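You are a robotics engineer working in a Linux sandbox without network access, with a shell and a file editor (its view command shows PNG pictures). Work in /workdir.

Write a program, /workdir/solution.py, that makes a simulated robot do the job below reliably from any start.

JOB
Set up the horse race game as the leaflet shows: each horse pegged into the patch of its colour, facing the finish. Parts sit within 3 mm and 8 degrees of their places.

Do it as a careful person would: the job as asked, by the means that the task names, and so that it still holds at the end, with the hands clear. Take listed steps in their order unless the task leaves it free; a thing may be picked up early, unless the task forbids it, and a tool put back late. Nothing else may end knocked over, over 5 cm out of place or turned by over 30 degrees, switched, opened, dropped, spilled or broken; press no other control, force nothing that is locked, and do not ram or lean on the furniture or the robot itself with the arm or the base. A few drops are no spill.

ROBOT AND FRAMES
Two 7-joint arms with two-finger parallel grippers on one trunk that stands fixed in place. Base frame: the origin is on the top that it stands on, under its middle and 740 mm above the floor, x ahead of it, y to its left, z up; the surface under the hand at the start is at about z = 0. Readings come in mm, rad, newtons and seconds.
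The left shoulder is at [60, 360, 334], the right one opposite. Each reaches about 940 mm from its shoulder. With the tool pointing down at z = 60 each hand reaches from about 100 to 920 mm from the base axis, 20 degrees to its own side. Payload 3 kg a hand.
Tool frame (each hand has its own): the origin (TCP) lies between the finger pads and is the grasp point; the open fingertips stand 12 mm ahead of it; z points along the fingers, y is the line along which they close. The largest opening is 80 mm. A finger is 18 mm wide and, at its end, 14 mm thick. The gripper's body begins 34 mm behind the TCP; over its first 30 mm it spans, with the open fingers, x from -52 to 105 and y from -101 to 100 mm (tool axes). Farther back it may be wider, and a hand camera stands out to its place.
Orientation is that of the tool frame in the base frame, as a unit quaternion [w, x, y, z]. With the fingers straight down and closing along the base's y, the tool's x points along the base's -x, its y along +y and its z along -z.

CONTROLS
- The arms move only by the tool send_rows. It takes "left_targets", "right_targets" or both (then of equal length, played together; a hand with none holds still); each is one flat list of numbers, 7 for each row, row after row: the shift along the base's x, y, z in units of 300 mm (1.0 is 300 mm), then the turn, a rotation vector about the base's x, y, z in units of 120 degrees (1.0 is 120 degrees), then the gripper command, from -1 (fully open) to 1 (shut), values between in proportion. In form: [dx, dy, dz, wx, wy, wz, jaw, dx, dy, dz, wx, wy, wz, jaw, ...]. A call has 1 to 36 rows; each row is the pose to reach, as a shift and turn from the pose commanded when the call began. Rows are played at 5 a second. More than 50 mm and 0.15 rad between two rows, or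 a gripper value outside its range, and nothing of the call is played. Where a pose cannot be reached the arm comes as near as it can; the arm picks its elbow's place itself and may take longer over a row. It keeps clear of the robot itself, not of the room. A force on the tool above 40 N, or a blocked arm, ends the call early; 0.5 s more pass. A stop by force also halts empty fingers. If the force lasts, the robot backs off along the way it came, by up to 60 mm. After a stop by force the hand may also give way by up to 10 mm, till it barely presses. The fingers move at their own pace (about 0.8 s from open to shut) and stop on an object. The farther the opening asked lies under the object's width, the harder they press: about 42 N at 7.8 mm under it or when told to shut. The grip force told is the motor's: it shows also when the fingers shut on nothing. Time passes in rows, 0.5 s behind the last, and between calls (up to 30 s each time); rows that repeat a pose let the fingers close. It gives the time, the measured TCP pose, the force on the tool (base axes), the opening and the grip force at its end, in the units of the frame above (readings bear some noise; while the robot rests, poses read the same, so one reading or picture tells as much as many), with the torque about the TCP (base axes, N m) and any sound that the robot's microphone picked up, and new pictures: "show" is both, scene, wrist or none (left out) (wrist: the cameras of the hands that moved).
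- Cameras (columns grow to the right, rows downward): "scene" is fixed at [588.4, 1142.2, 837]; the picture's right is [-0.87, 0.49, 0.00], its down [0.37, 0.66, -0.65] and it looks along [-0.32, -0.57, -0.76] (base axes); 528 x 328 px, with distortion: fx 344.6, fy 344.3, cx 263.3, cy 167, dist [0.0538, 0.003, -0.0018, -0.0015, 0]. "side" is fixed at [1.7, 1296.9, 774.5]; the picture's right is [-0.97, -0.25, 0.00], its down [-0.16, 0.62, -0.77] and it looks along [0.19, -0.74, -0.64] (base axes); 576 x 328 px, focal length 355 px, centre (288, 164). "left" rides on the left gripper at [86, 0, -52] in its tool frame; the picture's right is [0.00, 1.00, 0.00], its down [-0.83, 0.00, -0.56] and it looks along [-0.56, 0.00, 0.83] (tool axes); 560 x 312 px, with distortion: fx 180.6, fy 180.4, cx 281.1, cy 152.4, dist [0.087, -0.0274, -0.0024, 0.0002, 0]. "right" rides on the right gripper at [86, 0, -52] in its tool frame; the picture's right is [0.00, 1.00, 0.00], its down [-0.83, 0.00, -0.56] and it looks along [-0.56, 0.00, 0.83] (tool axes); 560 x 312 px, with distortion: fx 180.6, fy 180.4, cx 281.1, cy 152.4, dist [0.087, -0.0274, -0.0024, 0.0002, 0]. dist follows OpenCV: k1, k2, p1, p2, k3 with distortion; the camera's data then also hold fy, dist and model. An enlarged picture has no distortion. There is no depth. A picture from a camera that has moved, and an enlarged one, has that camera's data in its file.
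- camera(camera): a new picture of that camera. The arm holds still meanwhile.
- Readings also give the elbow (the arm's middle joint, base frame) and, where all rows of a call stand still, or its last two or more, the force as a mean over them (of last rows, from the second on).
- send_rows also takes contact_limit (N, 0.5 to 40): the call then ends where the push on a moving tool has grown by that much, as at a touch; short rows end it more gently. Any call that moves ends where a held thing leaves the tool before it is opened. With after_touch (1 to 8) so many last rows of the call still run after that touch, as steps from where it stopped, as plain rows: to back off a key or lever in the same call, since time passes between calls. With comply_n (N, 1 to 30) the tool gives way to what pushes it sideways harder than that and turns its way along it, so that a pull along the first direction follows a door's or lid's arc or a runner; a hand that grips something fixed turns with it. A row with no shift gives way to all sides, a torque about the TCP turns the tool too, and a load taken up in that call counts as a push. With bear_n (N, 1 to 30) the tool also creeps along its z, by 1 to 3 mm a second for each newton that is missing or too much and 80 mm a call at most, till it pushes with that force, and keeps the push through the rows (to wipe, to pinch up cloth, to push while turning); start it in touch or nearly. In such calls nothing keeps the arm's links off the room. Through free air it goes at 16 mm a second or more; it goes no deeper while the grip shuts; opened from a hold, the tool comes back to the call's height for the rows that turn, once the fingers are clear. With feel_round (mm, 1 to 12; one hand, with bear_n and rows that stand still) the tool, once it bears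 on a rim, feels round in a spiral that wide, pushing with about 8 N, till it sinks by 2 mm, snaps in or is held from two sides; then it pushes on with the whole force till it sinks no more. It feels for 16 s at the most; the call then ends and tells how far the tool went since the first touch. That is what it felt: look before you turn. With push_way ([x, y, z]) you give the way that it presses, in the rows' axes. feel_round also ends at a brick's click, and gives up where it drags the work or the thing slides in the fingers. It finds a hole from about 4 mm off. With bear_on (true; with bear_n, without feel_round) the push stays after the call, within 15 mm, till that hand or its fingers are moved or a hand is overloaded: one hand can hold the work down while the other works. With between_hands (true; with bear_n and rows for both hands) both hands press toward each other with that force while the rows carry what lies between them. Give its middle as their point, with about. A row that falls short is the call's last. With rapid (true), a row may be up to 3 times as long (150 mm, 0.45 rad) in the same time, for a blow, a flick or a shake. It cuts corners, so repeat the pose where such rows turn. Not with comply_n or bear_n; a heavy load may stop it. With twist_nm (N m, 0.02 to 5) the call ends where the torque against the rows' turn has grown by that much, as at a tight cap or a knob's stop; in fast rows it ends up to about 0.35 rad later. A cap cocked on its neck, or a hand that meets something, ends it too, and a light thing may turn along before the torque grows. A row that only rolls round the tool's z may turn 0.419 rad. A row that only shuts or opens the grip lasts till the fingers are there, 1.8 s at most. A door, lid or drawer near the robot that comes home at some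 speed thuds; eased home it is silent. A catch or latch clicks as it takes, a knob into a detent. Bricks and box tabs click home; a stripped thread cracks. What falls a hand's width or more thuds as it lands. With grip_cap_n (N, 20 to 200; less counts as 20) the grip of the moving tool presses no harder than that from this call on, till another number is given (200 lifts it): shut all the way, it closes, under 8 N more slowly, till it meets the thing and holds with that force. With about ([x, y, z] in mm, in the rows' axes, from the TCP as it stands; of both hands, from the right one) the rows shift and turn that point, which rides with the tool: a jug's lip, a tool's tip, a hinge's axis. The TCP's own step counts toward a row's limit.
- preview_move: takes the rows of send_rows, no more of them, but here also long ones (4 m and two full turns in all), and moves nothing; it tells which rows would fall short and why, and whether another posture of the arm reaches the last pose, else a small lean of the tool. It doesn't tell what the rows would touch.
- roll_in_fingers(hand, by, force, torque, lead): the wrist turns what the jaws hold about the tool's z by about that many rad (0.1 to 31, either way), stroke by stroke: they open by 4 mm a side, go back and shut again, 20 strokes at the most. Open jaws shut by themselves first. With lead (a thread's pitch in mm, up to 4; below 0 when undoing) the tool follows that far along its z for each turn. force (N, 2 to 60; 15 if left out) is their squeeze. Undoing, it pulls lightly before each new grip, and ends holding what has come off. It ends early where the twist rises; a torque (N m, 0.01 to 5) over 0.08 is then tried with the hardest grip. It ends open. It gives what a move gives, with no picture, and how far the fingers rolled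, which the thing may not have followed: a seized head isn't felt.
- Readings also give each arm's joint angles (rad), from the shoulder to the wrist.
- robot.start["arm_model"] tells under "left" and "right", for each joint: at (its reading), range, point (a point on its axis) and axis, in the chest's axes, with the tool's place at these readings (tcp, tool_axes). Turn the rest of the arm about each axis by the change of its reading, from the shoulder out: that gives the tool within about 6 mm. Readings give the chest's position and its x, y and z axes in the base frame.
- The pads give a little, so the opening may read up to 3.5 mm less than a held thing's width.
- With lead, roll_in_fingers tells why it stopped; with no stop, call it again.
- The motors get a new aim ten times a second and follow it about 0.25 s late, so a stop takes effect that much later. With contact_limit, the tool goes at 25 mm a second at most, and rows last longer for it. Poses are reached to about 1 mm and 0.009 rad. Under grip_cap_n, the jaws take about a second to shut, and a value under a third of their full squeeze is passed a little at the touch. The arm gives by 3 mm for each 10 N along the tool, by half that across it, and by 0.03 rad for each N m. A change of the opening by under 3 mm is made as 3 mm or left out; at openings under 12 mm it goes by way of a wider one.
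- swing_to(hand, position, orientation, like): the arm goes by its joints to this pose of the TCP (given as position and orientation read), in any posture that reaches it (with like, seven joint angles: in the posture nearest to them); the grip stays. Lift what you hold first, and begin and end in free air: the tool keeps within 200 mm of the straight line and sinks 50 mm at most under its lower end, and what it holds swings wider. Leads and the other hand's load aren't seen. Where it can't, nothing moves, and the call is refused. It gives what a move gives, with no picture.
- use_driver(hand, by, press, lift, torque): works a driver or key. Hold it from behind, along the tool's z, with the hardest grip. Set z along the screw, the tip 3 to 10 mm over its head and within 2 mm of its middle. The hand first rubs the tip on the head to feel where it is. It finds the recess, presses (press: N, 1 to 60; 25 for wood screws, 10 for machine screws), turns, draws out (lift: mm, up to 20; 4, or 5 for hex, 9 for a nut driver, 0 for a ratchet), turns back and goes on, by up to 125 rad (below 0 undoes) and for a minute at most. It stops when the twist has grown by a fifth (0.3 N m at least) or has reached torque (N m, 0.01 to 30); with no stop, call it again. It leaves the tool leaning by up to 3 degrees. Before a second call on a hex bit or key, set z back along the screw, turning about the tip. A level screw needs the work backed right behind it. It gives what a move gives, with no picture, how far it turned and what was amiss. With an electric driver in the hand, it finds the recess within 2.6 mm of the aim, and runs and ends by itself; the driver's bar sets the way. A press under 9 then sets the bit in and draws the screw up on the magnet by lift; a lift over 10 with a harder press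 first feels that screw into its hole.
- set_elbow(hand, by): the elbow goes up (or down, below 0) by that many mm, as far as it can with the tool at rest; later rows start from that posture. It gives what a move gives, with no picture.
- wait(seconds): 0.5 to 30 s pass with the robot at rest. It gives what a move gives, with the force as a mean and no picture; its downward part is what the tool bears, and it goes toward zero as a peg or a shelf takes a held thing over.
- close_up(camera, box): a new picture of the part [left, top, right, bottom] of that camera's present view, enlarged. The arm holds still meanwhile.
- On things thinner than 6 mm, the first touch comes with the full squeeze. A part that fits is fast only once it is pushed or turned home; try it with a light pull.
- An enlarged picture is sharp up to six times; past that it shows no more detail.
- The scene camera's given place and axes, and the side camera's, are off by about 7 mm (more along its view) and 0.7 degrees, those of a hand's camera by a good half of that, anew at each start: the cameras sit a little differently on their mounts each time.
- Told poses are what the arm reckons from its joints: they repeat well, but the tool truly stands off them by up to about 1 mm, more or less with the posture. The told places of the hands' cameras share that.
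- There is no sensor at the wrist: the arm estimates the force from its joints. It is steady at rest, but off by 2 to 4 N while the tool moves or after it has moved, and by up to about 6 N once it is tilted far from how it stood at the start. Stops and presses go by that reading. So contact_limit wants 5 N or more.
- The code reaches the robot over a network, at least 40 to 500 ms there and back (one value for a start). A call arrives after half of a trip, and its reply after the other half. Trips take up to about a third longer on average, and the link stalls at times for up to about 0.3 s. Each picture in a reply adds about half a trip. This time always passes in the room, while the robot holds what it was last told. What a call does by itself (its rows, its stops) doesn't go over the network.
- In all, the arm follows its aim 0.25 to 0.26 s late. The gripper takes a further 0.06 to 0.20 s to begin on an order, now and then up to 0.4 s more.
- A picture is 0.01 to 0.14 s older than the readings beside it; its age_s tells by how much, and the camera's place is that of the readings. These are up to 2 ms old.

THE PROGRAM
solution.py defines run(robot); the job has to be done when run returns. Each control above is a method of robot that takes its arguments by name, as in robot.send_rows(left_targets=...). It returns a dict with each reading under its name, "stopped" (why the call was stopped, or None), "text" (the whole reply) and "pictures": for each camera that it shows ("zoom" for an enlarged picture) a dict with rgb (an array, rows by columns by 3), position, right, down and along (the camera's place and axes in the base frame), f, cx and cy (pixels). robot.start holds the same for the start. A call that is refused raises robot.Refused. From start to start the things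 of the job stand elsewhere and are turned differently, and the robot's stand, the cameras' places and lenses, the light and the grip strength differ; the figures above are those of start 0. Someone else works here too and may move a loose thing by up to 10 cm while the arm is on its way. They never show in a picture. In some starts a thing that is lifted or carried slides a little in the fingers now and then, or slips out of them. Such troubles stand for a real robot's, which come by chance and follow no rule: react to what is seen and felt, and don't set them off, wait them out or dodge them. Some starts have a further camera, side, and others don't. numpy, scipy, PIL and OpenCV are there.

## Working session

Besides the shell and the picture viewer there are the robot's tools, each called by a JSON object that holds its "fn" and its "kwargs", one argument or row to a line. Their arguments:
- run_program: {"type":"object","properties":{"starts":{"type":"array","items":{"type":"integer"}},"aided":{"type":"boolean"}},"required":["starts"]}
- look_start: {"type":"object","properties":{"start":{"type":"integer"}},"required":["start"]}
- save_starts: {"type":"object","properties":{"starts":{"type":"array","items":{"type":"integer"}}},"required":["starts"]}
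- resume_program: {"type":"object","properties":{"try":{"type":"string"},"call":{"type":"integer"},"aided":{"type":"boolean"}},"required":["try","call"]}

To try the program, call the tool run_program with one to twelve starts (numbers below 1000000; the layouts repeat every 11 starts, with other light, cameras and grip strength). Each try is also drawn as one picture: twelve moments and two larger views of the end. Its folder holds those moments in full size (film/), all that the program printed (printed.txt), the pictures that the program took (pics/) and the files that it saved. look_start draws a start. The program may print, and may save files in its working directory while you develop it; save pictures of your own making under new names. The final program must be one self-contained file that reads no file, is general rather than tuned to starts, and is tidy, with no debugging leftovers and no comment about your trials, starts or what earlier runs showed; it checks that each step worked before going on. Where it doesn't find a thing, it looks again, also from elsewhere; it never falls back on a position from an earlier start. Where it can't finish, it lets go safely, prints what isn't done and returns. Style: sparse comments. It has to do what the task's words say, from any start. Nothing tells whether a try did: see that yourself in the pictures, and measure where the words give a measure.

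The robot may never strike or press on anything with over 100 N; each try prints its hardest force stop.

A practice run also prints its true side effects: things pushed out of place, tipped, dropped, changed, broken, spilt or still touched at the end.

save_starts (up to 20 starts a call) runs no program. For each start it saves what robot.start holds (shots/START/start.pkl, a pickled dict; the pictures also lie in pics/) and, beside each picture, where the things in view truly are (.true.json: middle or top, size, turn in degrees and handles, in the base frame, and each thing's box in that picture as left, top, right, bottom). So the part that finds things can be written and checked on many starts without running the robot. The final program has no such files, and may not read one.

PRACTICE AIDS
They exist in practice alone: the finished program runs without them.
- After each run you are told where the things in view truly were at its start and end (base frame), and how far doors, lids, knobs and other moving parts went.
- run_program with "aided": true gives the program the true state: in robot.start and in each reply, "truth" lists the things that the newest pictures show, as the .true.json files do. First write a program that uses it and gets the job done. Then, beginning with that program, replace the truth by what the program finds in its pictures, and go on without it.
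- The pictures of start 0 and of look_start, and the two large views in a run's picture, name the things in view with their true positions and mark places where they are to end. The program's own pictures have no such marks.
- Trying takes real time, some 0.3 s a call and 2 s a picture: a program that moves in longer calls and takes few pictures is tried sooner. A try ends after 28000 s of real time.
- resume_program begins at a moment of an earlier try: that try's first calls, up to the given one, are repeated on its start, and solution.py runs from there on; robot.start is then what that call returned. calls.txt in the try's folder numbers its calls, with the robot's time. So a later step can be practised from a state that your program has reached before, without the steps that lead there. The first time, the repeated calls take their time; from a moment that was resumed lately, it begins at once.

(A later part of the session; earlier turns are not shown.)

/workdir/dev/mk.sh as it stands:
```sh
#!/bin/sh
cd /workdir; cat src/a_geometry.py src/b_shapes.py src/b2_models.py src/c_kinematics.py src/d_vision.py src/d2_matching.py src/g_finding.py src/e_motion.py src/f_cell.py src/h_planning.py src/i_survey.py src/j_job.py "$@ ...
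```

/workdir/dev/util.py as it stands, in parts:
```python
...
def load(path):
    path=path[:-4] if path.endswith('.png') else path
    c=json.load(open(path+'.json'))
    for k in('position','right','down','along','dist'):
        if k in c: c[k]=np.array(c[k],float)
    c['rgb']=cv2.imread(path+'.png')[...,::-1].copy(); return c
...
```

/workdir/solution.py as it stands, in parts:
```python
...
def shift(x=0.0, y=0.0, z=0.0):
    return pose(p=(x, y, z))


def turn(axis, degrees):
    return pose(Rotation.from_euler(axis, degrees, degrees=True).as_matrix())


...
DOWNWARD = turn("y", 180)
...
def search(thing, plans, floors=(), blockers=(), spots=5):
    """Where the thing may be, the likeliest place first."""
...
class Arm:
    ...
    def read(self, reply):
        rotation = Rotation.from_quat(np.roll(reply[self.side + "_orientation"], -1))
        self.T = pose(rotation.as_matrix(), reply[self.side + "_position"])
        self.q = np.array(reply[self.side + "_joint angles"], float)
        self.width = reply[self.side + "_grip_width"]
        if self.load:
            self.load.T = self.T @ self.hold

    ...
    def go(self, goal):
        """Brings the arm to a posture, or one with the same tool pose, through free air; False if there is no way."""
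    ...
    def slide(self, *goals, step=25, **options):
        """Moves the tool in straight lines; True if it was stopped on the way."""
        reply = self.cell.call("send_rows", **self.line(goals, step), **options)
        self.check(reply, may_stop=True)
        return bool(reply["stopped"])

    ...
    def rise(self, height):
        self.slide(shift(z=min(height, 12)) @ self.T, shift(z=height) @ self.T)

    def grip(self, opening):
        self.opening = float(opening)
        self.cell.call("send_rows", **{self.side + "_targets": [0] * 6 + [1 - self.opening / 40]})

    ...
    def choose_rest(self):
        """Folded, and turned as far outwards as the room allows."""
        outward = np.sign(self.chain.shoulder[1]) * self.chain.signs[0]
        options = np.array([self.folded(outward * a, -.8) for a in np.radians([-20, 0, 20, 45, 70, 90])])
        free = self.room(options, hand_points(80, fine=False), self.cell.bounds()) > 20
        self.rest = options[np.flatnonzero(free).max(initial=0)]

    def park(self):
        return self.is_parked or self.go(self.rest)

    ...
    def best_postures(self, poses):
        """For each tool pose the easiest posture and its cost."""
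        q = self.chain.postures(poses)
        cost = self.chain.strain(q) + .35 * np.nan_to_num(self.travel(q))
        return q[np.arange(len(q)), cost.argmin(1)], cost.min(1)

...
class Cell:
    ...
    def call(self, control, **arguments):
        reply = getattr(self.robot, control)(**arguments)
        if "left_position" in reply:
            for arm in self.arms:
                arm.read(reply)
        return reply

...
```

```bash
cd /workdir && cut -c1-260 runs/019_start4/log.txt
```

```text
right 1 0 [1.02082933] camera up False
right 1 1 [1.0428308] camera up True
   60 52 51 0 right hand would fall short: row 5, 6, 7, 8, 9, 10, 11, 12, 13, 14, 15, 16, 17, 18, 19, 20, 21, 22, 23, 24, 25, 26, 27, 28, 29, 30, 31, 32, 33, 34, 35, 36 (row 5: the arm would meet the robot's body; short by 4.0 mm and 0.0 rad; no clear posture 
   60 52 51 8 right hand would fall short: row 7, 8, 9, 10, 11, 12, 13, 14, 15, 16, 17, 18, 19, 20, 21, 22, 23, 24, 25, 26, 27, 28, 29, 30, 31, 32, 33, 34, 35, 36 (row 7: the arm would meet the robot's body; short by 3.0 mm and 0.0 rad; no clear posture reache
   45 52 53 0 right hand would fall short: row 2, 3, 4, 5, 6, 7, 8, 9, 10, 11, 12, 13, 14, 15, 16, 17, 18, 19, 20, 21, 22, 23, 24, 25, 26, 27, 28, 29, 30, 31, 32, 33, 34, 35, 36 (row 2: the arm would meet the robot's body; short by 8.0 mm and 0.0 rad; no clear
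   45 52 53 8 right hand would fall short: row 4, 5, 6, 7, 8, 9, 10, 11, 12, 13, 14, 15, 16, 17, 18, 19, 20, 21, 22, 23, 24, 25, 26, 27, 28, 29, 30, 31, 32, 33, 34, 35, 36 (row 4: the arm would meet the robot's body; short by 5.0 mm and 0.0 rad; no clear postu
   30 52 53 0 right hand would fall short: row 2, 3, 4, 5, 6, 7, 8, 9, 10, 11, 12, 13, 14, 15, 16, 17, 18, 19, 20, 21, 22, 23, 24, 25, 26, 27, 28, 29, 30, 31, 32, 33, 34, 35, 36 (row 2: the arm would meet the robot's body; short by 17.0 mm and 0.0 rad; no clea
   30 52 53 8 right hand would fall short: row 2, 3, 4, 5, 6, 7, 8, 9, 10, 11, 12, 13, 14, 15, 16, 17, 18, 19, 20, 21, 22, 23, 24, 25, 26, 27, 28, 29, 30, 31, 32, 33, 34, 35, 36 (row 2: the arm would meet the robot's body; short by 9.0 mm and 0.0 rad; no clear
   0 0 50 0 right hand would fall short: row 1, 2, 3, 4, 5, 6, 7, 8, 9, 10, 11, 12, 13, 14, 15, 16, 17, 18, 19, 20, 21, 22, 23, 24, 25, 26, 27, 28, 29, 30, 31, 32, 33, 34, 35, 36 (row 1: the arm would meet the robot's body; short by 46.0 mm and 0.192 rad; no c
   0 0 50 8 right hand would fall short: row 1, 2, 3, 4, 5, 6, 7, 8, 9, 10, 11, 12, 13, 14, 15, 16, 17, 18, 19, 20, 21, 22, 23, 24, 25, 26, 27, 28, 29, 30, 31, 32, 33, 34, 35, 36 (row 1: the arm would meet the other arm; short by 9.0 mm and 0.035 rad; no clear
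   0 50 50 0 right hand would fall short: row 2, 3, 4, 5, 6, 7, 8, 9, 10, 11, 12, 13, 14, 15, 16, 17, 18, 19, 20, 21, 22, 23, 24, 25, 26, 27, 28, 29, 30, 31, 32, 33, 34, 35, 36 (row 2: the arm would meet the robot's body; short by 31.0 mm and 0.0 rad; no clear
   0 50 50 8 right hand would fall short: row 2, 3, 4, 5, 6, 7, 8, 9, 10, 11, 12, 13, 14, 15, 16, 17, 18, 19, 20, 21, 22, 23, 24, 25, 26, 27, 28, 29, 30, 31, 32, 33, 34, 35, 36 (row 2: the arm would meet the robot's body; short by 23.0 mm and 0.0 rad; no clear
   0 90 50 0 right hand would fall short: row 2, 3, 4, 5, 6, 7, 8, 9, 10, 11, 12, 13, 14, 15, 16, 17, 18, 19, 20, 21, 22, 23, 24, 25, 26, 27, 28, 29, 30, 31, 32, 33, 34, 35, 36 (row 2: the arm would meet the robot's body; short by 8.0 mm and 0.0 rad; no clear 
   0 90 50 8 right hand would fall short: row 4, 5, 6, 7, 8, 9, 10, 11, 12, 13, 14, 15, 16, 17, 18, 19, 20, 21, 22, 23, 24, 25, 26, 27, 28, 29, 30, 31, 32, 33, 34, 35, 36 (row 4: the arm would meet the robot's body; short by 3.0 mm and 0.0 rad; no clear postur
   60 20 51 0 right hand would fall short: row 1, 2, 3, 4, 5, 6, 7, 8, 9, 10, 11, 12, 13, 14, 15, 16, 17, 18, 19, 20, 21, 22, 23, 24, 25, 26, 27, 28, 29, 30, 31, 32, 33, 34, 35, 36 (row 1: joint 6, 7 at its end (1 is at the shoulder); short by 9.0 mm and 0.017
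   60 20 51 8 right hand would fall short: row 2, 3, 4, 5, 6, 7, 8, 9, 10, 11, 12, 13, 14, 15, 16, 17, 18, 19, 20, 21, 22, 23, 24, 25, 26, 27, 28, 29, 30, 31, 32, 33, 34, 35, 36 (row 2: the arm would meet the robot's body; short by 19.0 mm and 0.0 rad; no clea
   60 80 51 0 right hand would fall short: row 35, 36 (row 35: the arm would meet the robot's body; short by 4.0 mm and 0.0 rad; no clear posture reaches the last pose from here; it does with the tool turned by [0.0, 0.262, 0.454] rad about the base axes)
   60 80 51 8 right hand would fall short: row 35, 36 (row 35: the arm would meet the robot's body; short by 3.0 mm and 0.0 rad; no clear posture reaches the last pose from here; it does with the tool turned by [0.07, 0.262, 0.454] rad about the base axes)
   45 52 100 0 right hand would fall short: row 2, 3, 4, 5, 6, 7, 8, 9, 10, 11, 12, 13, 14, 15, 16, 17, 18, 19, 20, 21, 22, 23, 24, 25, 26, 27, 28, 29, 30, 31, 32, 33, 34, 35, 36 (row 2: the arm would meet the robot's body; short by 8.0 mm and 0.0 rad; no clea
   45 52 100 8 right hand would fall short: row 4, 5, 6, 7, 8, 9, 10, 11, 12, 13, 14, 15, 16, 17, 18, 19, 20, 21, 22, 23, 24, 25, 26, 27, 28, 29, 30, 31, 32, 33, 34, 35, 36 (row 4: the arm would meet the robot's body; short by 5.0 mm and 0.0 rad; no clear post
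right -1 0 [inf] camera up True
right -1 1 [inf] camera up False
left 1 0 [2.1165433] camera up False
left 1 1 [1.70545247] camera up True
   60 52 51 0 left hand would fall short: row 5, 6, 7, 8, 9, 10, 11, 12, 13, 14, 15, 16, 17, 18, 19, 20, 21, 22, 23, 24, 25, 26, 27, 28, 29, 30, 31, 32, 33, 34, 35, 36 (row 5: the arm would meet the robot's body; short by 4.0 mm and 0.0 rad; no clear posture r
   60 52 51 8 left hand would fall short: row 8, 9, 10, 11, 12, 13, 14, 15, 16, 17, 18, 19, 20, 21, 22, 23, 24, 25, 26, 27, 28, 29, 30, 31, 32, 33, 34, 35, 36 (row 8: the arm would meet the robot's body; short by 4.0 mm and 0.0 rad; no clear posture reaches th
   45 52 53 0 left hand would fall short: row 2, 3, 4, 5, 6, 7, 8, 9, 10, 11, 12, 13, 14, 15, 16, 17, 18, 19, 20, 21, 22, 23, 24, 25, 26, 27, 28, 29, 30, 31, 32, 33, 34, 35, 36 (row 2: the arm would meet the robot's body; short by 8.0 mm and 0.0 rad; no clear 
   45 52 53 8 left hand would fall short: row 4, 5, 6, 7, 8, 9, 10, 11, 12, 13, 14, 15, 16, 17, 18, 19, 20, 21, 22, 23, 24, 25, 26, 27, 28, 29, 30, 31, 32, 33, 34, 35, 36 (row 4: the arm would meet the robot's body; short by 5.0 mm and 0.0 rad; no clear postur
   30 52 53 0 left hand would fall short: row 2, 3, 4, 5, 6, 7, 8, 9, 10, 11, 12, 13, 14, 15, 16, 17, 18, 19, 20, 21, 22, 23, 24, 25, 26, 27, 28, 29, 30, 31, 32, 33, 34, 35, 36 (row 2: joint 4 at its end (1 is at the shoulder); short by 17.0 mm and 0.0 rad; no
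   30 52 53 8 left hand would fall short: row 2, 3, 4, 5, 6, 7, 8, 9, 10, 11, 12, 13, 14, 15, 16, 17, 18, 19, 20, 21, 22, 23, 24, 25, 26, 27, 28, 29, 30, 31, 32, 33, 34, 35, 36 (row 2: the arm would meet the robot's body; short by 9.0 mm and 0.0 rad; no clear 
   0 0 50 0 left hand would fall short: row 1, 2, 3, 4, 5, 6, 7, 8, 9, 10, 11, 12, 13, 14, 15, 16, 17, 18, 19, 20, 21, 22, 23, 24, 25, 26, 27, 28, 29, 30, 31, 32, 33, 34, 35, 36 (row 1: the arm would meet the robot's body; short by 136.0 mm and 0.576 rad; no c
   0 0 50 8 left hand would fall short: row 1, 2, 3, 4, 5, 6, 7, 8, 9, 10, 11, 12, 13, 14, 15, 16, 17, 18, 19, 20, 21, 22, 23, 24, 25, 26, 27, 28, 29, 30, 31, 32, 33, 34, 35, 36 (row 1: the arm would meet the robot's body; short by 128.0 mm and 0.541 rad; no c
   0 50 50 0 left hand would fall short: row 1, 2, 3, 4, 5, 6, 7, 8, 9, 10, 11, 12, 13, 14, 15, 16, 17, 18, 19, 20, 21, 22, 23, 24, 25, 26, 27, 28, 29, 30, 31, 32, 33, 34, 35, 36 (row 1: the arm would meet the robot's body; short by 121.0 mm and 0.541 rad; no 
   0 50 50 8 left hand would fall short: row 1, 2, 3, 4, 5, 6, 7, 8, 9, 10, 11, 12, 13, 14, 15, 16, 17, 18, 19, 20, 21, 22, 23, 24, 25, 26, 27, 28, 29, 30, 31, 32, 33, 34, 35, 36 (row 1: joint 2, 4 at its end (1 is at the shoulder); short by 92.0 mm and 0.401 
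   0 90 50 0 left hand would fall short: row 1, 2, 3, 4, 5, 6, 7, 8, 9, 10, 11, 12, 13, 14, 15, 16, 17, 18, 19, 20, 21, 22, 23, 24, 25, 26, 27, 28, 29, 30, 31, 32, 33, 34, 35, 36 (row 1: the arm would meet the robot's body; short by 112.0 mm and 0.489 rad; no 
   0 90 50 8 left hand would fall short: row 1, 2, 3, 4, 5, 6, 7, 8, 9, 10, 11, 12, 13, 14, 15, 16, 17, 18, 19, 20, 21, 22, 23, 24, 25, 26, 27, 28, 29, 30, 31, 32, 33, 34, 35, 36 (row 1: joint 2, 4 at its end (1 is at the shoulder); short by 40.0 mm and 0.175 
   60 20 51 0 left hand would fall short: row 2, 3, 4, 5, 6, 7, 8, 9, 10, 11, 12, 13, 14, 15, 16, 17, 18, 19, 20, 21, 22, 23, 24, 25, 26, 27, 28, 29, 30, 31, 32, 33, 34, 35, 36 (row 2: the arm would meet the robot's body; short by 24.0 mm and 0.0 rad; no clear
   60 20 51 8 left hand would fall short: row 2, 3, 4, 5, 6, 7, 8, 9, 10, 11, 12, 13, 14, 15, 16, 17, 18, 19, 20, 21, 22, 23, 24, 25, 26, 27, 28, 29, 30, 31, 32, 33, 34, 35, 36 (row 2: the arm would meet the robot's body; short by 19.0 mm and 0.0 rad; no clear
   60 80 51 0 left hand would fall short: row 35, 36 (row 35: the arm would meet the robot's body; short by 4.0 mm and 0.0 rad; no clear posture reaches the last pose from here; it does with the tool turned by [0.0, 0.262, 0.454] rad about the base axes)
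   60 80 51 8 left hand would fall short: row 35, 36 (row 35: the arm would meet the robot's body; short by 3.0 mm and 0.0 rad; no clear posture reaches the last pose from here; it does with the tool turned by [0.07, 0.262, 0.454] rad about the base axes)
   45 52 100 0 left hand would fall short: row 2, 3, 4, 5, 6, 7, 8, 9, 10, 11, 12, 13, 14, 15, 16, 17, 18, 19, 20, 21, 22, 23, 24, 25, 26, 27, 28, 29, 30, 31, 32, 33, 34, 35, 36 (row 2: the arm would meet the robot's body; short by 8.0 mm and 0.0 rad; no clear
   45 52 100 8 left hand would fall short: row 4, 5, 6, 7, 8, 9, 10, 11, 12, 13, 14, 15, 16, 17, 18, 19, 20, 21, 22, 23, 24, 25, 26, 27, 28, 29, 30, 31, 32, 33, 34, 35, 36 (row 4: the arm would meet the robot's body; short by 4.0 mm and 0.0 rad; no clear postu
left -1 0 [1.53395247] camera up True
   60 52 51 0 left hand would fall short: row 13, 14, 15, 16, 17, 18, 19, 20, 21, 22, 23, 24, 25, 26, 27, 28, 29, 30, 31, 32, 33, 34, 35, 36 (row 13: the arm would meet the robot's body; short by 4.0 mm and 0.0 rad; no clear posture reaches the last pose from 
   60 52 51 8 left hand would fall short: row 15, 16, 17, 18, 19, 20, 21, 22, 23, 24, 25, 26, 27, 28, 29, 30, 31, 32, 33, 34, 35, 36 (row 15: the arm would meet the robot's body; short by 3.0 mm and 0.0 rad; no clear posture reaches the last pose from here)
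   45 52 53 0 left hand would fall short: row 7, 8, 9, 10, 11, 12, 13, 14, 15, 16, 17, 18, 19, 20, 21, 22, 23, 24, 25, 26, 27, 28, 29, 30, 31, 32, 33, 34, 35, 36 (row 7: the arm would meet the robot's body; short by 4.0 mm and 0.0 rad; no clear posture reaches
   45 52 53 8 left hand would fall short: row 10, 11, 12, 13, 14, 15, 16, 17, 18, 19, 20, 21, 22, 23, 24, 25, 26, 27, 28, 29, 30, 31, 32, 33, 34, 35, 36 (row 10: the arm would meet the robot's body; short by 4.0 mm and 0.0 rad; no clear posture reaches the las
   30 52 53 0 left hand would fall short: row 2, 3, 4, 5, 6, 7, 8, 9, 10, 11, 12, 13, 14, 15, 16, 17, 18, 19, 20, 21, 22, 23, 24, 25, 26, 27, 28, 29, 30, 31, 32, 33, 34, 35, 36 (row 2: joint 4 at its end (1 is at the shoulder); short by 12.0 mm and 0.0 rad; no
   30 52 53 8 left hand would fall short: row 5, 6, 7, 8, 9, 10, 11, 12, 13, 14, 15, 16, 17, 18, 19, 20, 21, 22, 23, 24, 25, 26, 27, 28, 29, 30, 31, 32, 33, 34, 35, 36 (row 5: the arm would meet the robot's body; short by 5.0 mm and 0.0 rad; no clear posture r
   0 0 50 0 left hand would fall short: row 1, 2, 3, 4, 5, 6, 7, 8, 9, 10, 11, 12, 13, 14, 15, 16, 17, 18, 19, 20, 21, 22, 23, 24, 25, 26, 27, 28, 29, 30, 31, 32, 33, 34, 35, 36 (row 1: joint 2, 4 at its end (1 is at the shoulder); short by 120.0 mm and 0.489 
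   0 0 50 8 left hand would fall short: row 1, 2, 3, 4, 5, 6, 7, 8, 9, 10, 11, 12, 13, 14, 15, 16, 17, 18, 19, 20, 21, 22, 23, 24, 25, 26, 27, 28, 29, 30, 31, 32, 33, 34, 35, 36 (row 1: joint 2, 4 at its end (1 is at the shoulder); short by 105.0 mm and 0.454 
   0 50 50 0 left hand would fall short: row 1, 2, 3, 4, 5, 6, 7, 8, 9, 10, 11, 12, 13, 14, 15, 16, 17, 18, 19, 20, 21, 22, 23, 24, 25, 26, 27, 28, 29, 30, 31, 32, 33, 34, 35, 36 (row 1: joint 2, 4 at its end (1 is at the shoulder); short by 100.0 mm and 0.436
   0 50 50 8 left hand would fall short: row 1, 2, 3, 4, 5, 6, 7, 8, 9, 10, 11, 12, 13, 14, 15, 16, 17, 18, 19, 20, 21, 22, 23, 24, 25, 26, 27, 28, 29, 30, 31, 32, 33, 34, 35, 36 (row 1: joint 4 at its end (1 is at the shoulder); short by 84.0 mm and 0.367 rad
   0 90 50 0 left hand would fall short: row 1, 2, 3, 4, 5, 6, 7, 8, 9, 10, 11, 12, 13, 14, 15, 16, 17, 18, 19, 20, 21, 22, 23, 24, 25, 26, 27, 28, 29, 30, 31, 32, 33, 34, 35, 36 (row 1: joint 2, 4 at its end (1 is at the shoulder); short by 88.0 mm and 0.384 
   0 90 50 8 left hand would fall short: row 1, 2, 3, 4, 5, 6, 7, 8, 9, 10, 11, 12, 13, 14, 15, 16, 17, 18, 19, 20, 21, 22, 23, 24, 25, 26, 27, 28, 29, 30, 31, 32, 33, 34, 35, 36 (row 1: joint 4 at its end (1 is at the shoulder); short by 46.0 mm and 0.209 rad
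   60 20 51 0 left hand would fall short: row 2, 3, 4, 5, 6, 7, 8, 9, 10, 11, 12, 13, 14, 15, 16, 17, 18, 19, 20, 21, 22, 23, 24, 25, 26, 27, 28, 29, 30, 31, 32, 33, 34, 35, 36 (row 2: the arm would meet the robot's body; short by 16.0 mm and 0.0 rad; no clear
   60 20 51 8 left hand would fall short: row 2, 3, 4, 5, 6, 7, 8, 9, 10, 11, 12, 13, 14, 15, 16, 17, 18, 19, 20, 21, 22, 23, 24, 25, 26, 27, 28, 29, 30, 31, 32, 33, 34, 35, 36 (row 2: the arm would meet the robot's body; short by 11.0 mm and 0.0 rad; no clear
   60 80 51 0 every row is in reach
   60 80 51 8 every row is in reach
   45 52 100 0 left hand would fall short: row 7, 8, 9, 10, 11, 12, 13, 14, 15, 16, 17, 18, 19, 20, 21, 22, 23, 24, 25, 26, 27, 28, 29, 30, 31, 32, 33, 34, 35, 36 (row 7: the arm would meet the robot's body; short by 4.0 mm and 0.0 rad; no clear posture reache
   45 52 100 8 left hand would fall short: row 10, 11, 12, 13, 14, 15, 16, 17, 18, 19, 20, 21, 22, 23, 24, 25, 26, 27, 28, 29, 30, 31, 32, 33, 34, 35, 36 (row 10: the arm would meet the robot's body; short by 4.0 mm and 0.0 rad; no clear posture reaches the la
left -1 1 [1.30424947] camera up False
```

View /workdir/runs/019_start4/film.png

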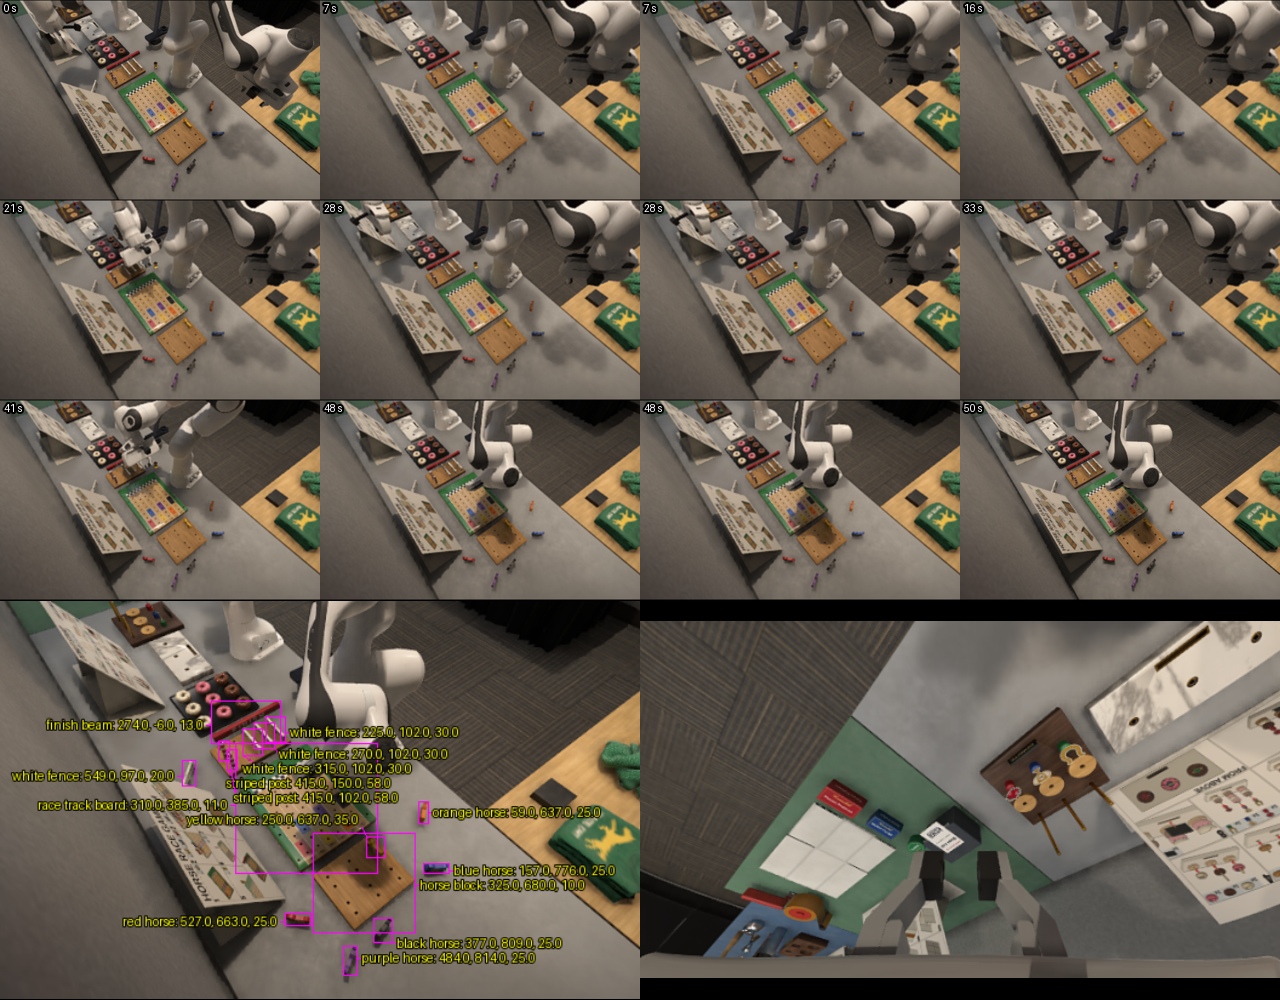

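```bash
cd /workdir && ls start0 start0/pics shots | head -60; ls runs/019_start4 runs/019_start4/film; cat shots/4/pics/*scene*.true.json | head -c 2500
```

```text
shots:
0
1
10
2
3
4
5
6
7
8
9

start0:
pics

start0/pics:
000_left.json
000_left.png
000_right.json
000_right.png
000_scene.json
000_scene.png
000_side.json
000_side.png
runs/019_start4:
calls.txt
film
film.png
log.txt
pics
printed.txt
probe.pkl
solution.py

runs/019_start4/film:
00_0s.png
01_7s.png
02_7s.png
03_16s.png
04_21s.png
05_28s.png
06_28s.png
07_33s.png
08_41s.png
09_48s.png
10_48s.png
11_50s.png
{"time_s": 0.0, "things": [{"name": "race track board", "centre": [310.0, 385.0, 11.0], "size": [360.0, 272.0, 22.0], "yaw": -91.0, "tilt": 0, "foot_top_z": [0.0, 22.0], "box": [194, 117, 311, 224]}, {"name": "red horse", "centre": [527.0, 663.0, 25.0], "size": [62.0, 13.0, 50.0], "yaw": -47.0, "tilt": 0, "foot_top_z": [0.0, 50.0], "box": [235, 257, 256, 267]}, {"name": "blue horse", "centre": [157.0, 776.0, 25.0], "size": [62.0, 13.0, 50.0], "yaw": -36.0, "tilt": 0, "foot_top_z": [0.0, 50.0], "box": [349, 216, 370, 224]}, {"name": "yellow horse", "centre": [250.0, 637.0, 35.0], "size": [62.0, 13.0, 50.0], "yaw": -90.0, "tilt": 0, "foot_top_z": [10.0, 60.0], "box": [302, 194, 317, 211]}, {"name": "purple horse", "centre": [484.0, 814.0, 25.0], "size": [62.0, 13.0, 50.0], "yaw": -153.0, "tilt": 0, "foot_top_z": [0.0, 50.0], "box": [283, 284, 294, 308]}, {"name": "orange horse", "centre": [59.0, 637.0, 25.0], "size": [62.0, 13.0, 50.0], "yaw": -143.0, "tilt": 0, "foot_top_z": [0.0, 50.0], "box": [345, 165, 353, 183]}, {"name": "black horse", "centre": [377.0, 809.0, 25.0], "size": [62.0, 13.0, 50.0], "yaw": 11.0, "tilt": 0, "foot_top_z": [0.0, 50.0], "box": [308, 261, 323, 281]}, {"name": "white fence", "centre":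 [225.0, 102.0, 30.0], "size": [112.0, 10.0, 40.0], "yaw": -90.0, "tilt": 0, "foot_top_z": [10.0, 50.0], "box": [219, 95, 235, 116]}, {"name": "white fence", "centre": [270.0, 102.0, 30.0], "size": [112.0, 10.0, 40.0], "yaw": -90.0, "tilt": 0, "foot_top_z": [10.0, 50.0], "box": [209, 100, 226, 121]}, {"name": "white fence", "centre": [315.0, 102.0, 30.0], "size": [112.0, 10.0, 40.0], "yaw": -90.0, "tilt": 0, "foot_top_z": [10.0, 50.0], "box": [200, 105, 216, 127]}, {"name": "white fence", "centre": [549.0, 97.0, 20.0], "size": [112.0, 10.0, 40.0], "yaw": 47.0, "tilt": 0, "foot_top_z": [0.0, 40.0], "box": [150, 131, 161, 152]}, {"name": "striped post", "centre": [415.0, 150.0, 58.0], "size": [18.0, 18.0, 96.0], "yaw": -90.0, "tilt": 0, "foot_top_z": [10.0, 106.0], "box": [187, 122, 195, 139]}, {"name": "striped post", "centre": [415.0, 102.0, 58.0], "size": [18.0, 18.0, 96.0], "yaw": -90.0, "tilt": 0, "foot_top_z": [10.0, 106.0], "box": [180, 115, 189, 131]}, {"name": "little gold cup", "centre": [129.0, 180.0, 25.0], "size": [26.0, 26.0, 50.0], "yaw": 147.0, "tilt": 0, "foot_top_z": [0.0, 50.0], "box": [254, 101, 260, 112]}, {"name": "finish beam", "centre": [274.0, -6.0, 13.0], "size": [16.0, 268.0, 26.0], "yaw": -89.0, "tilt": 0, "foot_top_z": [0.0
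```

```bash
cd /workdir && cat > dev/probe4.py <<'E'


# PROBE
import pickle,re
def run(robot):
    cell=Cell(robot); L,Rr=cell.arms; out=[]; log=open('log.txt','w')
    def P(*a): print(*a,file=log,flush=True)
    cell.board.T=shift(310,385,22)@turn('z',-91); cell.board.known=True
    for a in cell.arms:
        if a.T[2,3]<335: a.rise(335-a.T[2,3])
    for a in cell.arms: a.choose_rest(); a.park()
    def tool(x,y,z,tilt,roll=0,flip=0,yaw=0):
        return shift(x,y,z)@turn('z',yaw)@turn('y',roll)@turn('x',tilt)@turn('z',90+180*flip)@DOWNWARD
    def truth():
        r=robot.camera(camera='scene'); P([(t['centre'],t['yaw']) for t in r['truth'] if 'board' in t['name'] or 'block' in t['name']])
    a=Rr; a.grip(17)
    for sgn,flip in ((1,1),(-1,0)):
        q,c=a.best_postures(np.array([tool(330,-360-sgn*55,330,sgn*45,0,flip)]))
        P(c)
        if not a.go(q[0]): P('no go'); continue
        for tilt,dy,z in ((60,52,51),(45,52,53),(60,20,51),(45,52,160),(45,52,220)):
            xs=np.r_[290,np.arange(260,190,-2.)]
            poses=np.array([tool(x,-360-sgn*dy,z,sgn*tilt,0,flip) for x in xs])
            text=robot.preview_move(**a.rows(poses))['text']
            m=re.search(r'\(row (\d+)(.{80})',text)
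            P('  ',sgn,tilt,dy,z,(xs[int(m.group(1))-1],m.group(2)) if m else text)
    a.park()
    a=L; a.grip(60)
    poses=np.array([shift(310,385,110)@turn('z',y)@DOWNWARD for y in (0,180)])
    q,c=a.best_postures(poses); P(c); P(a.go(q[c.argmin()]))
    truth()
    P(a.slide(shift(z=-64)@a.T,contact_limit=8),a.slide(shift(z=-20)@a.T,step=4,contact_limit=8),a.T[:3,3])
    for n,d in ((20,20),(30,20)):
        rows=a.rows(np.array([a.T]*4+[shift(x)@a.T for x in np.linspace(0,d,9)[1:]]))
        r=cell.call('send_rows',**rows,bear_n=n); P(r['text'][:700]); truth()
    a.rise(80); truth()
E
dev/mk.sh dev/probe4.py && python3 -c "import ast;ast.parse(open('solution.py').read())"
```

```text
(no output)
```

{"fn": "run_program", "kwargs": {
  "starts": [4],
  "aided": true
}}

```text
start 4: the program ran to its end; ended at 37 s after 31 calls; force stops 0; side effects: none; picture: runs/020_start4/film.png
truly, at the start (base frame, mm): race track board middle [310.0, 385.0, 11.0], turned -91.0 degrees; red horse middle [527.0, 663.0, 25.0], turned -47.0 degrees; blue horse middle [157.0, 776.0, 25.0], turned -36.0 degrees; yellow horse middle [250.0, 637.0, 35.0], turned -90.0 degrees; purple horse middle [484.0, 814.0, 25.0], turned -153.0 degrees; orange horse middle [59.0, 637.0, 25.0], turned -143.0 degrees; black horse middle [377.0, 809.0, 25.0], turned 11.0 degrees; white fence middle [225.0, 102.0, 30.0], turned -90.0 degrees; white fence middle [270.0, 102.0, 30.0], turned -90.0 degrees; white fence middle [315.0, 102.0, 30.0], turned -90.0 degrees; white fence middle [549.0, 97.0, 20.0], turned 47.0 degrees; striped post middle [415.0, 150.0, 58.0], turned -90.0 degrees; striped post middle [415.0, 102.0, 58.0], turned -90.0 degrees; little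 gold cup middle [129.0, 180.0, 25.0], turned 147.0 degrees; finish beam middle [274.0, -6.0, 13.0], turned -89.0 degrees; vanilla ring donut middle [399.0, -86.0, 18.0], turned -82.0 degrees
truly, at the end (base frame, mm): race track board middle [310.0, 385.0, 11.0], turned -91.0 degrees; red horse middle [527.0, 663.0, 25.0], turned -47.0 degrees; blue horse middle [157.0, 776.0, 25.0], turned -36.0 degrees; yellow horse middle [250.0, 637.0, 35.0], turned -90.0 degrees; purple horse middle [484.0, 814.0, 25.0], turned -153.0 degrees; orange horse middle [59.0, 637.0, 25.0], turned -143.0 degrees; black horse middle [377.0, 809.0, 25.0], turned 11.0 degrees; white fence middle [225.0, 102.0, 30.0], turned -90.0 degrees; white fence middle [270.0, 102.0, 30.0], turned -90.0 degrees; white fence middle [315.0, 102.0, 30.0], turned -90.0 degrees; white fence middle [549.0, 97.0, 20.0], turned 47.0 degrees; striped post middle [415.0, 150.0, 58.0], turned -90.0 degrees; striped post middle [415.0, 102.0, 58.0], turned -90.0 degrees; little gold cup middle [129.0, 180.0, 25.0], turned 147.0 degrees; finish beam middle [274.0, -6.0, 13.0], turned -89.0 degrees; horse block middle [325.0, 680.0, 10.0], turned -90.0 degrees
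```

```bash
cd /workdir && cut -c1-600 runs/020_start4/log.txt
```

```text
[0.45904631]
   1 60 52 51 (np.float64(204.0), ": the arm would meet the robot's body; short by 5.0 mm and 0.0 rad; no clear pos")
   1 45 52 53 (np.float64(216.0), ": the arm would meet the robot's body; short by 5.0 mm and 0.0 rad; no clear pos")
   1 60 20 51 (np.float64(238.0), ": the arm would meet the robot's body; short by 5.0 mm and 0.0 rad; no clear pos")
   1 45 52 160 (np.float64(196.0), ": the arm would meet the robot's body; short by 3.0 mm and 0.0 rad; no clear pos")
   1 45 52 220 (np.float64(204.0), ": the arm would meet the robot's body; short by 3.0 mm and 0.0 rad; no clear pos")
[0.52243037]
   -1 60 52 51 (np.float64(222.0), ": the arm would meet the robot's body; short by 3.0 mm and 0.0 rad; no clear pos")
   -1 45 52 53 (np.float64(230.0), ": the arm would meet the robot's body; short by 5.0 mm and 0.0 rad; no clear pos")
   -1 60 20 51 (np.float64(248.0), ": the arm would meet the robot's body; short by 3.0 mm and 0.0 rad; no clear pos")
   -1 45 52 160 (np.float64(208.0), ': joint 2, 4 at its end (1 is at the shoulder); short by 3.0 mm and 0.0 rad; no ')
   -1 45 52 220 (np.float64(202.0), ': joint 2, 4 at its end (1 is at the shoulder); short by 3.0 mm and 0.0 rad; no ')
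[4.30232743 4.30232743]
False
[([310.0, 385.0, 11.0], -91.0)]
False False [ 59.7 775.2 317.8]
t: 32.1
left_position: [80.0, 774.7, 253.7]
left_orientation: [0.001, -0.376, 0.927, 0.002]
left_force: [-2.6, -0.2, 0.4]
left_ft_torque: [-0.04, -0.32, 0.02]
left_grip_width: 60.0
left_finger_force: 0.1
left_joint angles: [-1.573, -0.291, 0.051, 2.609, 0.021, 0.819, -0.768]
left_elbow: [63.9, 347.9, 660.0]
right_position: [59.9, -775.3, 401.5]
right_orientation: [0.0, 0.376, 0.926, -0.002]
right_force: [0.5, -0.5, -0.8]
right_ft_torque: [0.16, 0.06, 0.02]
right_grip_width: 17.4
right_finger_force: 0.0
right_joint angles: [-1.511, -0.452, -0.052, 2.351, -0.024, 1.237, -0.778]
right_elbow: [52.1, -296.9, 654.2]
left joints allow a turn about the tool's z of: [2.967, -2.967]
chest position: [0
[([310.0, 385.0, 11.0], -91.0), ([325.0, 680.0, 10.0], -90.0)]
t: 35.4
left_position: [100.5, 775.2, 181.7]
left_orientation: [0.001, -0.376, 0.927, 0.002]
left_force: [-0.9, -0.7, 0.6]
left_ft_torque: [0.02, -0.17, 0.15]
left_grip_width: 60.0
left_finger_force: 0.1
left_joint angles: [-1.536, -0.126, 0.063, 2.663, 0.014, 0.599, -0.714]
left_elbow: [66.9, 402.0, 658.0]
right_position: [59.9, -775.3, 401.5]
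right_orientation: [0.0, 0.376, 0.926, -0.002]
right_force: [0.6, -0.5, -0.8]
right_ft_torque: [0.16, 0.06, 0.01]
right_grip_width: 17.4
right_finger_force: 0.0
right_joint angles: [-1.511, -0.452, -0.052, 2.351, -0.024, 1.237, -0.778]
right_elbow: [52.1, -296.9, 654.2]
left joints allow a turn about the tool's z of: [2.967, -2.793]
chest position: [0
[([310.0, 385.0, 11.0], -91.0), ([325.0, 680.0, 10.0], -90.0)]
[([310.0, 385.0, 11.0], -91.0), ([325.0, 680.0, 10.0], -90.0)]
```

```bash
cd /workdir && python3 - <<'E'
s=open('dev/probe4.py').read()
i=s.index("    a=Rr; a.grip(17)"); j=s.index("    truth()\n    P(a.slide")
s=s[:i]+"""    cell.surveyed=True; cell.leaflet.T=shift(520,385,0)
    a=L; a.grip(60)
    poses=np.array([shift(320,385,110)@turn('z',y)@DOWNWARD for y in (0,180)])
    q,c=a.best_postures(poses); P(c); ok=a.go(q[c.argmin()]); P(ok)
    if not ok: return
"""+s[j:]
open('dev/probe4.py','w').write(s)
E
dev/mk.sh dev/probe4.py && python3 -c "import ast;ast.parse(open('solution.py').read())"
```

```text
(no output)
```

{"fn": "run_program", "kwargs": {
  "starts": [4],
  "aided": true
}}

```text
start 4: the program ran to its end; ended at 27 s after 17 calls; force stops 2, the hardest at 59 N; side effects: none; picture: runs/021_start4/film.png
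truly, at the start (base frame, mm): race track board middle [310.0, 385.0, 11.0], turned -91.0 degrees; red horse middle [527.0, 663.0, 25.0], turned -47.0 degrees; blue horse middle [157.0, 776.0, 25.0], turned -36.0 degrees; yellow horse middle [250.0, 637.0, 35.0], turned -90.0 degrees; purple horse middle [484.0, 814.0, 25.0], turned -153.0 degrees; orange horse middle [59.0, 637.0, 25.0], turned -143.0 degrees; black horse middle [377.0, 809.0, 25.0], turned 11.0 degrees; white fence middle [225.0, 102.0, 30.0], turned -90.0 degrees; white fence middle [270.0, 102.0, 30.0], turned -90.0 degrees; white fence middle [315.0, 102.0, 30.0], turned -90.0 degrees; white fence middle [549.0, 97.0, 20.0], turned 47.0 degrees; striped post middle [415.0, 150.0, 58.0], turned -90.0 degrees; striped post middle [415.0, 102.0, 58.0], turned -90.0 degrees; little gold cup middle [129.0, 180.0, 25.0], turned 147.0 degrees; finish beam middle [274.0, -6.0, 13.0], turned -89.0 degrees; vanilla ring donut middle [399.0, -86.0, 18.0], turned -82.0 degrees
truly, at the end (base frame, mm): race track board middle [310.0, 385.0, 11.0], turned -91.0 degrees; red horse middle [527.0, 663.0, 25.0], turned -47.0 degrees; blue horse middle [157.0, 776.0, 25.0], turned -36.0 degrees; yellow horse middle [250.0, 637.0, 35.0], turned -90.0 degrees; purple horse middle [484.0, 814.0, 25.0], turned -153.0 degrees; orange horse middle [59.0, 637.0, 25.0], turned -143.0 degrees; black horse middle [377.0, 809.0, 25.0], turned 11.0 degrees; white fence middle [225.0, 102.0, 30.0], turned -90.0 degrees; white fence middle [270.0, 102.0, 30.0], turned -90.0 degrees; white fence middle [315.0, 102.0, 30.0], turned -90.0 degrees; white fence middle [549.0, 97.0, 20.0], turned 47.0 degrees; striped post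 middle [415.0, 150.0, 58.0], turned -90.0 degrees; striped post middle [415.0, 102.0, 58.0], turned -90.0 degrees; little gold cup middle [129.0, 180.0, 25.0], turned 147.0 degrees; finish beam middle [274.0, -6.0, 13.0], turned -89.0 degrees; race game leaflet middle [616.0, 387.0, 133.0], turned -90.0 degrees
```

```bash
cd /workdir && cut -c1-600 runs/021_start4/log.txt | grep -v right_
```

```text
[4.35620774 4.35620774]
True
[([310.0, 385.0, 11.0], -91.0)]
False True [319.9 385.2  34.2]
t: 23.7
left_position: [323.2, 384.8, 34.2]
left_orientation: [0.0, 0.0, 1.0, 0.0]
left_force: [0.2, -0.7, 3.0]
left_ft_torque: [-0.13, 0.0, 0.02]
left_grip_width: 60.0
left_finger_force: 0.1
left_joint angles: [-0.618, 0.398, 0.785, 2.768, 1.855, -0.29, -1.738]
left_elbow: [238.0, 415.0, 603.0]
left joints allow a turn about the tool's z of: [2.094, -4.887]
chest position: [0.0, -0.0, 334.0
[([310.0, 385.0, 11.0], -91.0), ([325.0, 102.0, 10.0], -90.0)]
t: 25.0
left_position: [322.8, 385.0, 34.2]
left_orientation: [0.002, 0.0, 1.0, 0.0]
left_force: [2.6, -1.4, 2.2]
left_ft_torque: [0.19, 0.09, -0.16]
left_grip_width: 59.8
left_finger_force: 0.1
left_joint angles: [-0.611, 0.391, 0.778, 2.775, 1.845, -0.281, -1.728]
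left_elbow: [237.1, 413.0, 603.9]
left joints allow a turn about the tool's z of: [2.094, -4.887]
chest position: [0.0, -0.0, 
[([310.0, 385.0, 11.0], -91.0), ([325.0, 102.0, 10.0], -90.0)]
[([310.0, 385.0, 11.0], -91.0)]
```

```bash
cd /workdir && cut -c1-700 runs/021_start4/calls.txt | tail -12; grep -l "board" -r shots/0/pics | head; python3 - <<'E'
import json,glob
for f in glob.glob('/workdir/shots/0/pics/*scene*.true.json'):
    d=json.load(open(f)); print(d.keys()); 
    for t in d['things']: print({k:v for k,v in t.items() if k not in('box',)})
E
```

```text
6 11.4 s send_rows
7 13.8 s swing_to
8 16.3 s swing_to
9 16.5 s camera
10 19.7 s send_rows
11 21.4 s send_rows
12 23.7 s send_rows
13 23.8 s camera
14 25.0 s send_rows
15 25.1 s camera
16 26.6 s send_rows
17 26.7 s camera
shots/0/pics/000_side.true.json
shots/0/pics/000_scene.true.json
shots/0/pics/000_right.true.json
shots/0/pics/000_left.true.json
dict_keys(['time_s', 'things'])
{'name': 'race track board', 'centre': [319.0, 469.0, 11.0], 'size': [360.0, 272.0, 22.0], 'yaw': -92.0, 'tilt': 0, 'foot_top_z': [0.0, 22.0]}
{'name': 'red horse', 'centre': [503.0, 848.0, 25.0], 'size': [62.0, 13.0, 50.0], 'yaw': -177.0, 'tilt': 0, 'foot_top_z': [0.0, 50.0]}
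{'name': 'blue horse', 'centre': [320.0, 925.0, 25.0], 'size': [62.0, 13.0, 50.0], 'yaw': -27.0, 'tilt': 0, 'foot_top_z': [0.0, 50.0]}
{'name': 'yellow horse', 'centre': [109.0, 737.0, 25.0], 'size': [62.0, 13.0, 50.0], 'yaw': 20.0, 'tilt': 0, 'foot_top_z': [0.0, 50.0]}
{'name': 'purple horse', 'centre': [131.0, 869.0, 25.0], 'size': [62.0, 13.0, 50.0], 'yaw': -136.0, 'tilt': 0, 'foot_top_z': [0.0, 50.0]}
{'name': 'orange horse', 'centre': [459.0, 687.0, 25.0], 'size': [62.0, 13.0, 50.0], 'yaw': -16.0, 'tilt': 0, 'foot_top_z': [0.0, 50.0]}
{'name': 'black horse', 'centre': [57.0, 604.0, 25.0], 'size': [62.0, 13.0, 50.0], 'yaw': -25.0, 'tilt': 0, 'foot_top_z': [0.0, 50.0]}
{'name': 'white fence', 'centre': [112.0, 222.0, 5.0], 'size': [112.0, 10.0, 40.0], 'yaw': 52.0, 'tilt': 90, 'foot_top_z': [0.0, 10.0]}
{'name': 'white fence', 'centre': [79.0, 110.0, 20.0], 'size': [112.0, 10.0, 40.0], 'yaw': 110.0, 'tilt': 0, 'foot_top_z': [0.0, 40.0]}
{'name': 'white fence', 'centre': [359.0, 203.0, 30.0], 'size': [112.0, 10.0, 40.0], 'yaw': -90.0, 'tilt': 0, 'foot_top_z': [10.0, 50.0]}
{'name': 'white fence', 'centre': [122.0, 536.0, 20.0], 'size': [112.0, 10.0, 40.0], 'yaw': 86.0, 'tilt': 0, 'foot_top_z': [0.0, 40.0]}
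{'name': 'striped post', 'centre': [459.0, 251.0, 58.0], 'size': [18.0, 18.0, 96.0], 'yaw': -90.0, 'tilt': 0, 'foot_top_z': [10.0, 106.0]}
{'name': 'striped post', 'centre': [459.0, 203.0, 58.0], 'size': [18.0, 18.0, 96.0], 'yaw': -90.0, 'tilt': 0, 'foot_top_z': [10.0, 106.0]}
{'name': 'little gold cup', 'centre': [459.0, 155.0, 35.0], 'size': [26.0, 26.0, 50.0], 'yaw': -90.0, 'tilt': 0, 'foot_top_z': [10.0, 60.0]}
{'name': 'finish beam', 'centre': [349.0, 103.0, 13.0], 'size': [16.0, 268.0, 26.0], 'yaw': -95.0, 'tilt': 0, 'foot_top_z': [0.0, 26.0]}
{'name': 'vanilla ring donut', 'centre': [399.0, 14.0, 18.0], 'size': [54.0, 51.0, 26.0], 'yaw': -82.0, 'tilt': 0, 'foot_top_z': [5.0, 31.0]}
```

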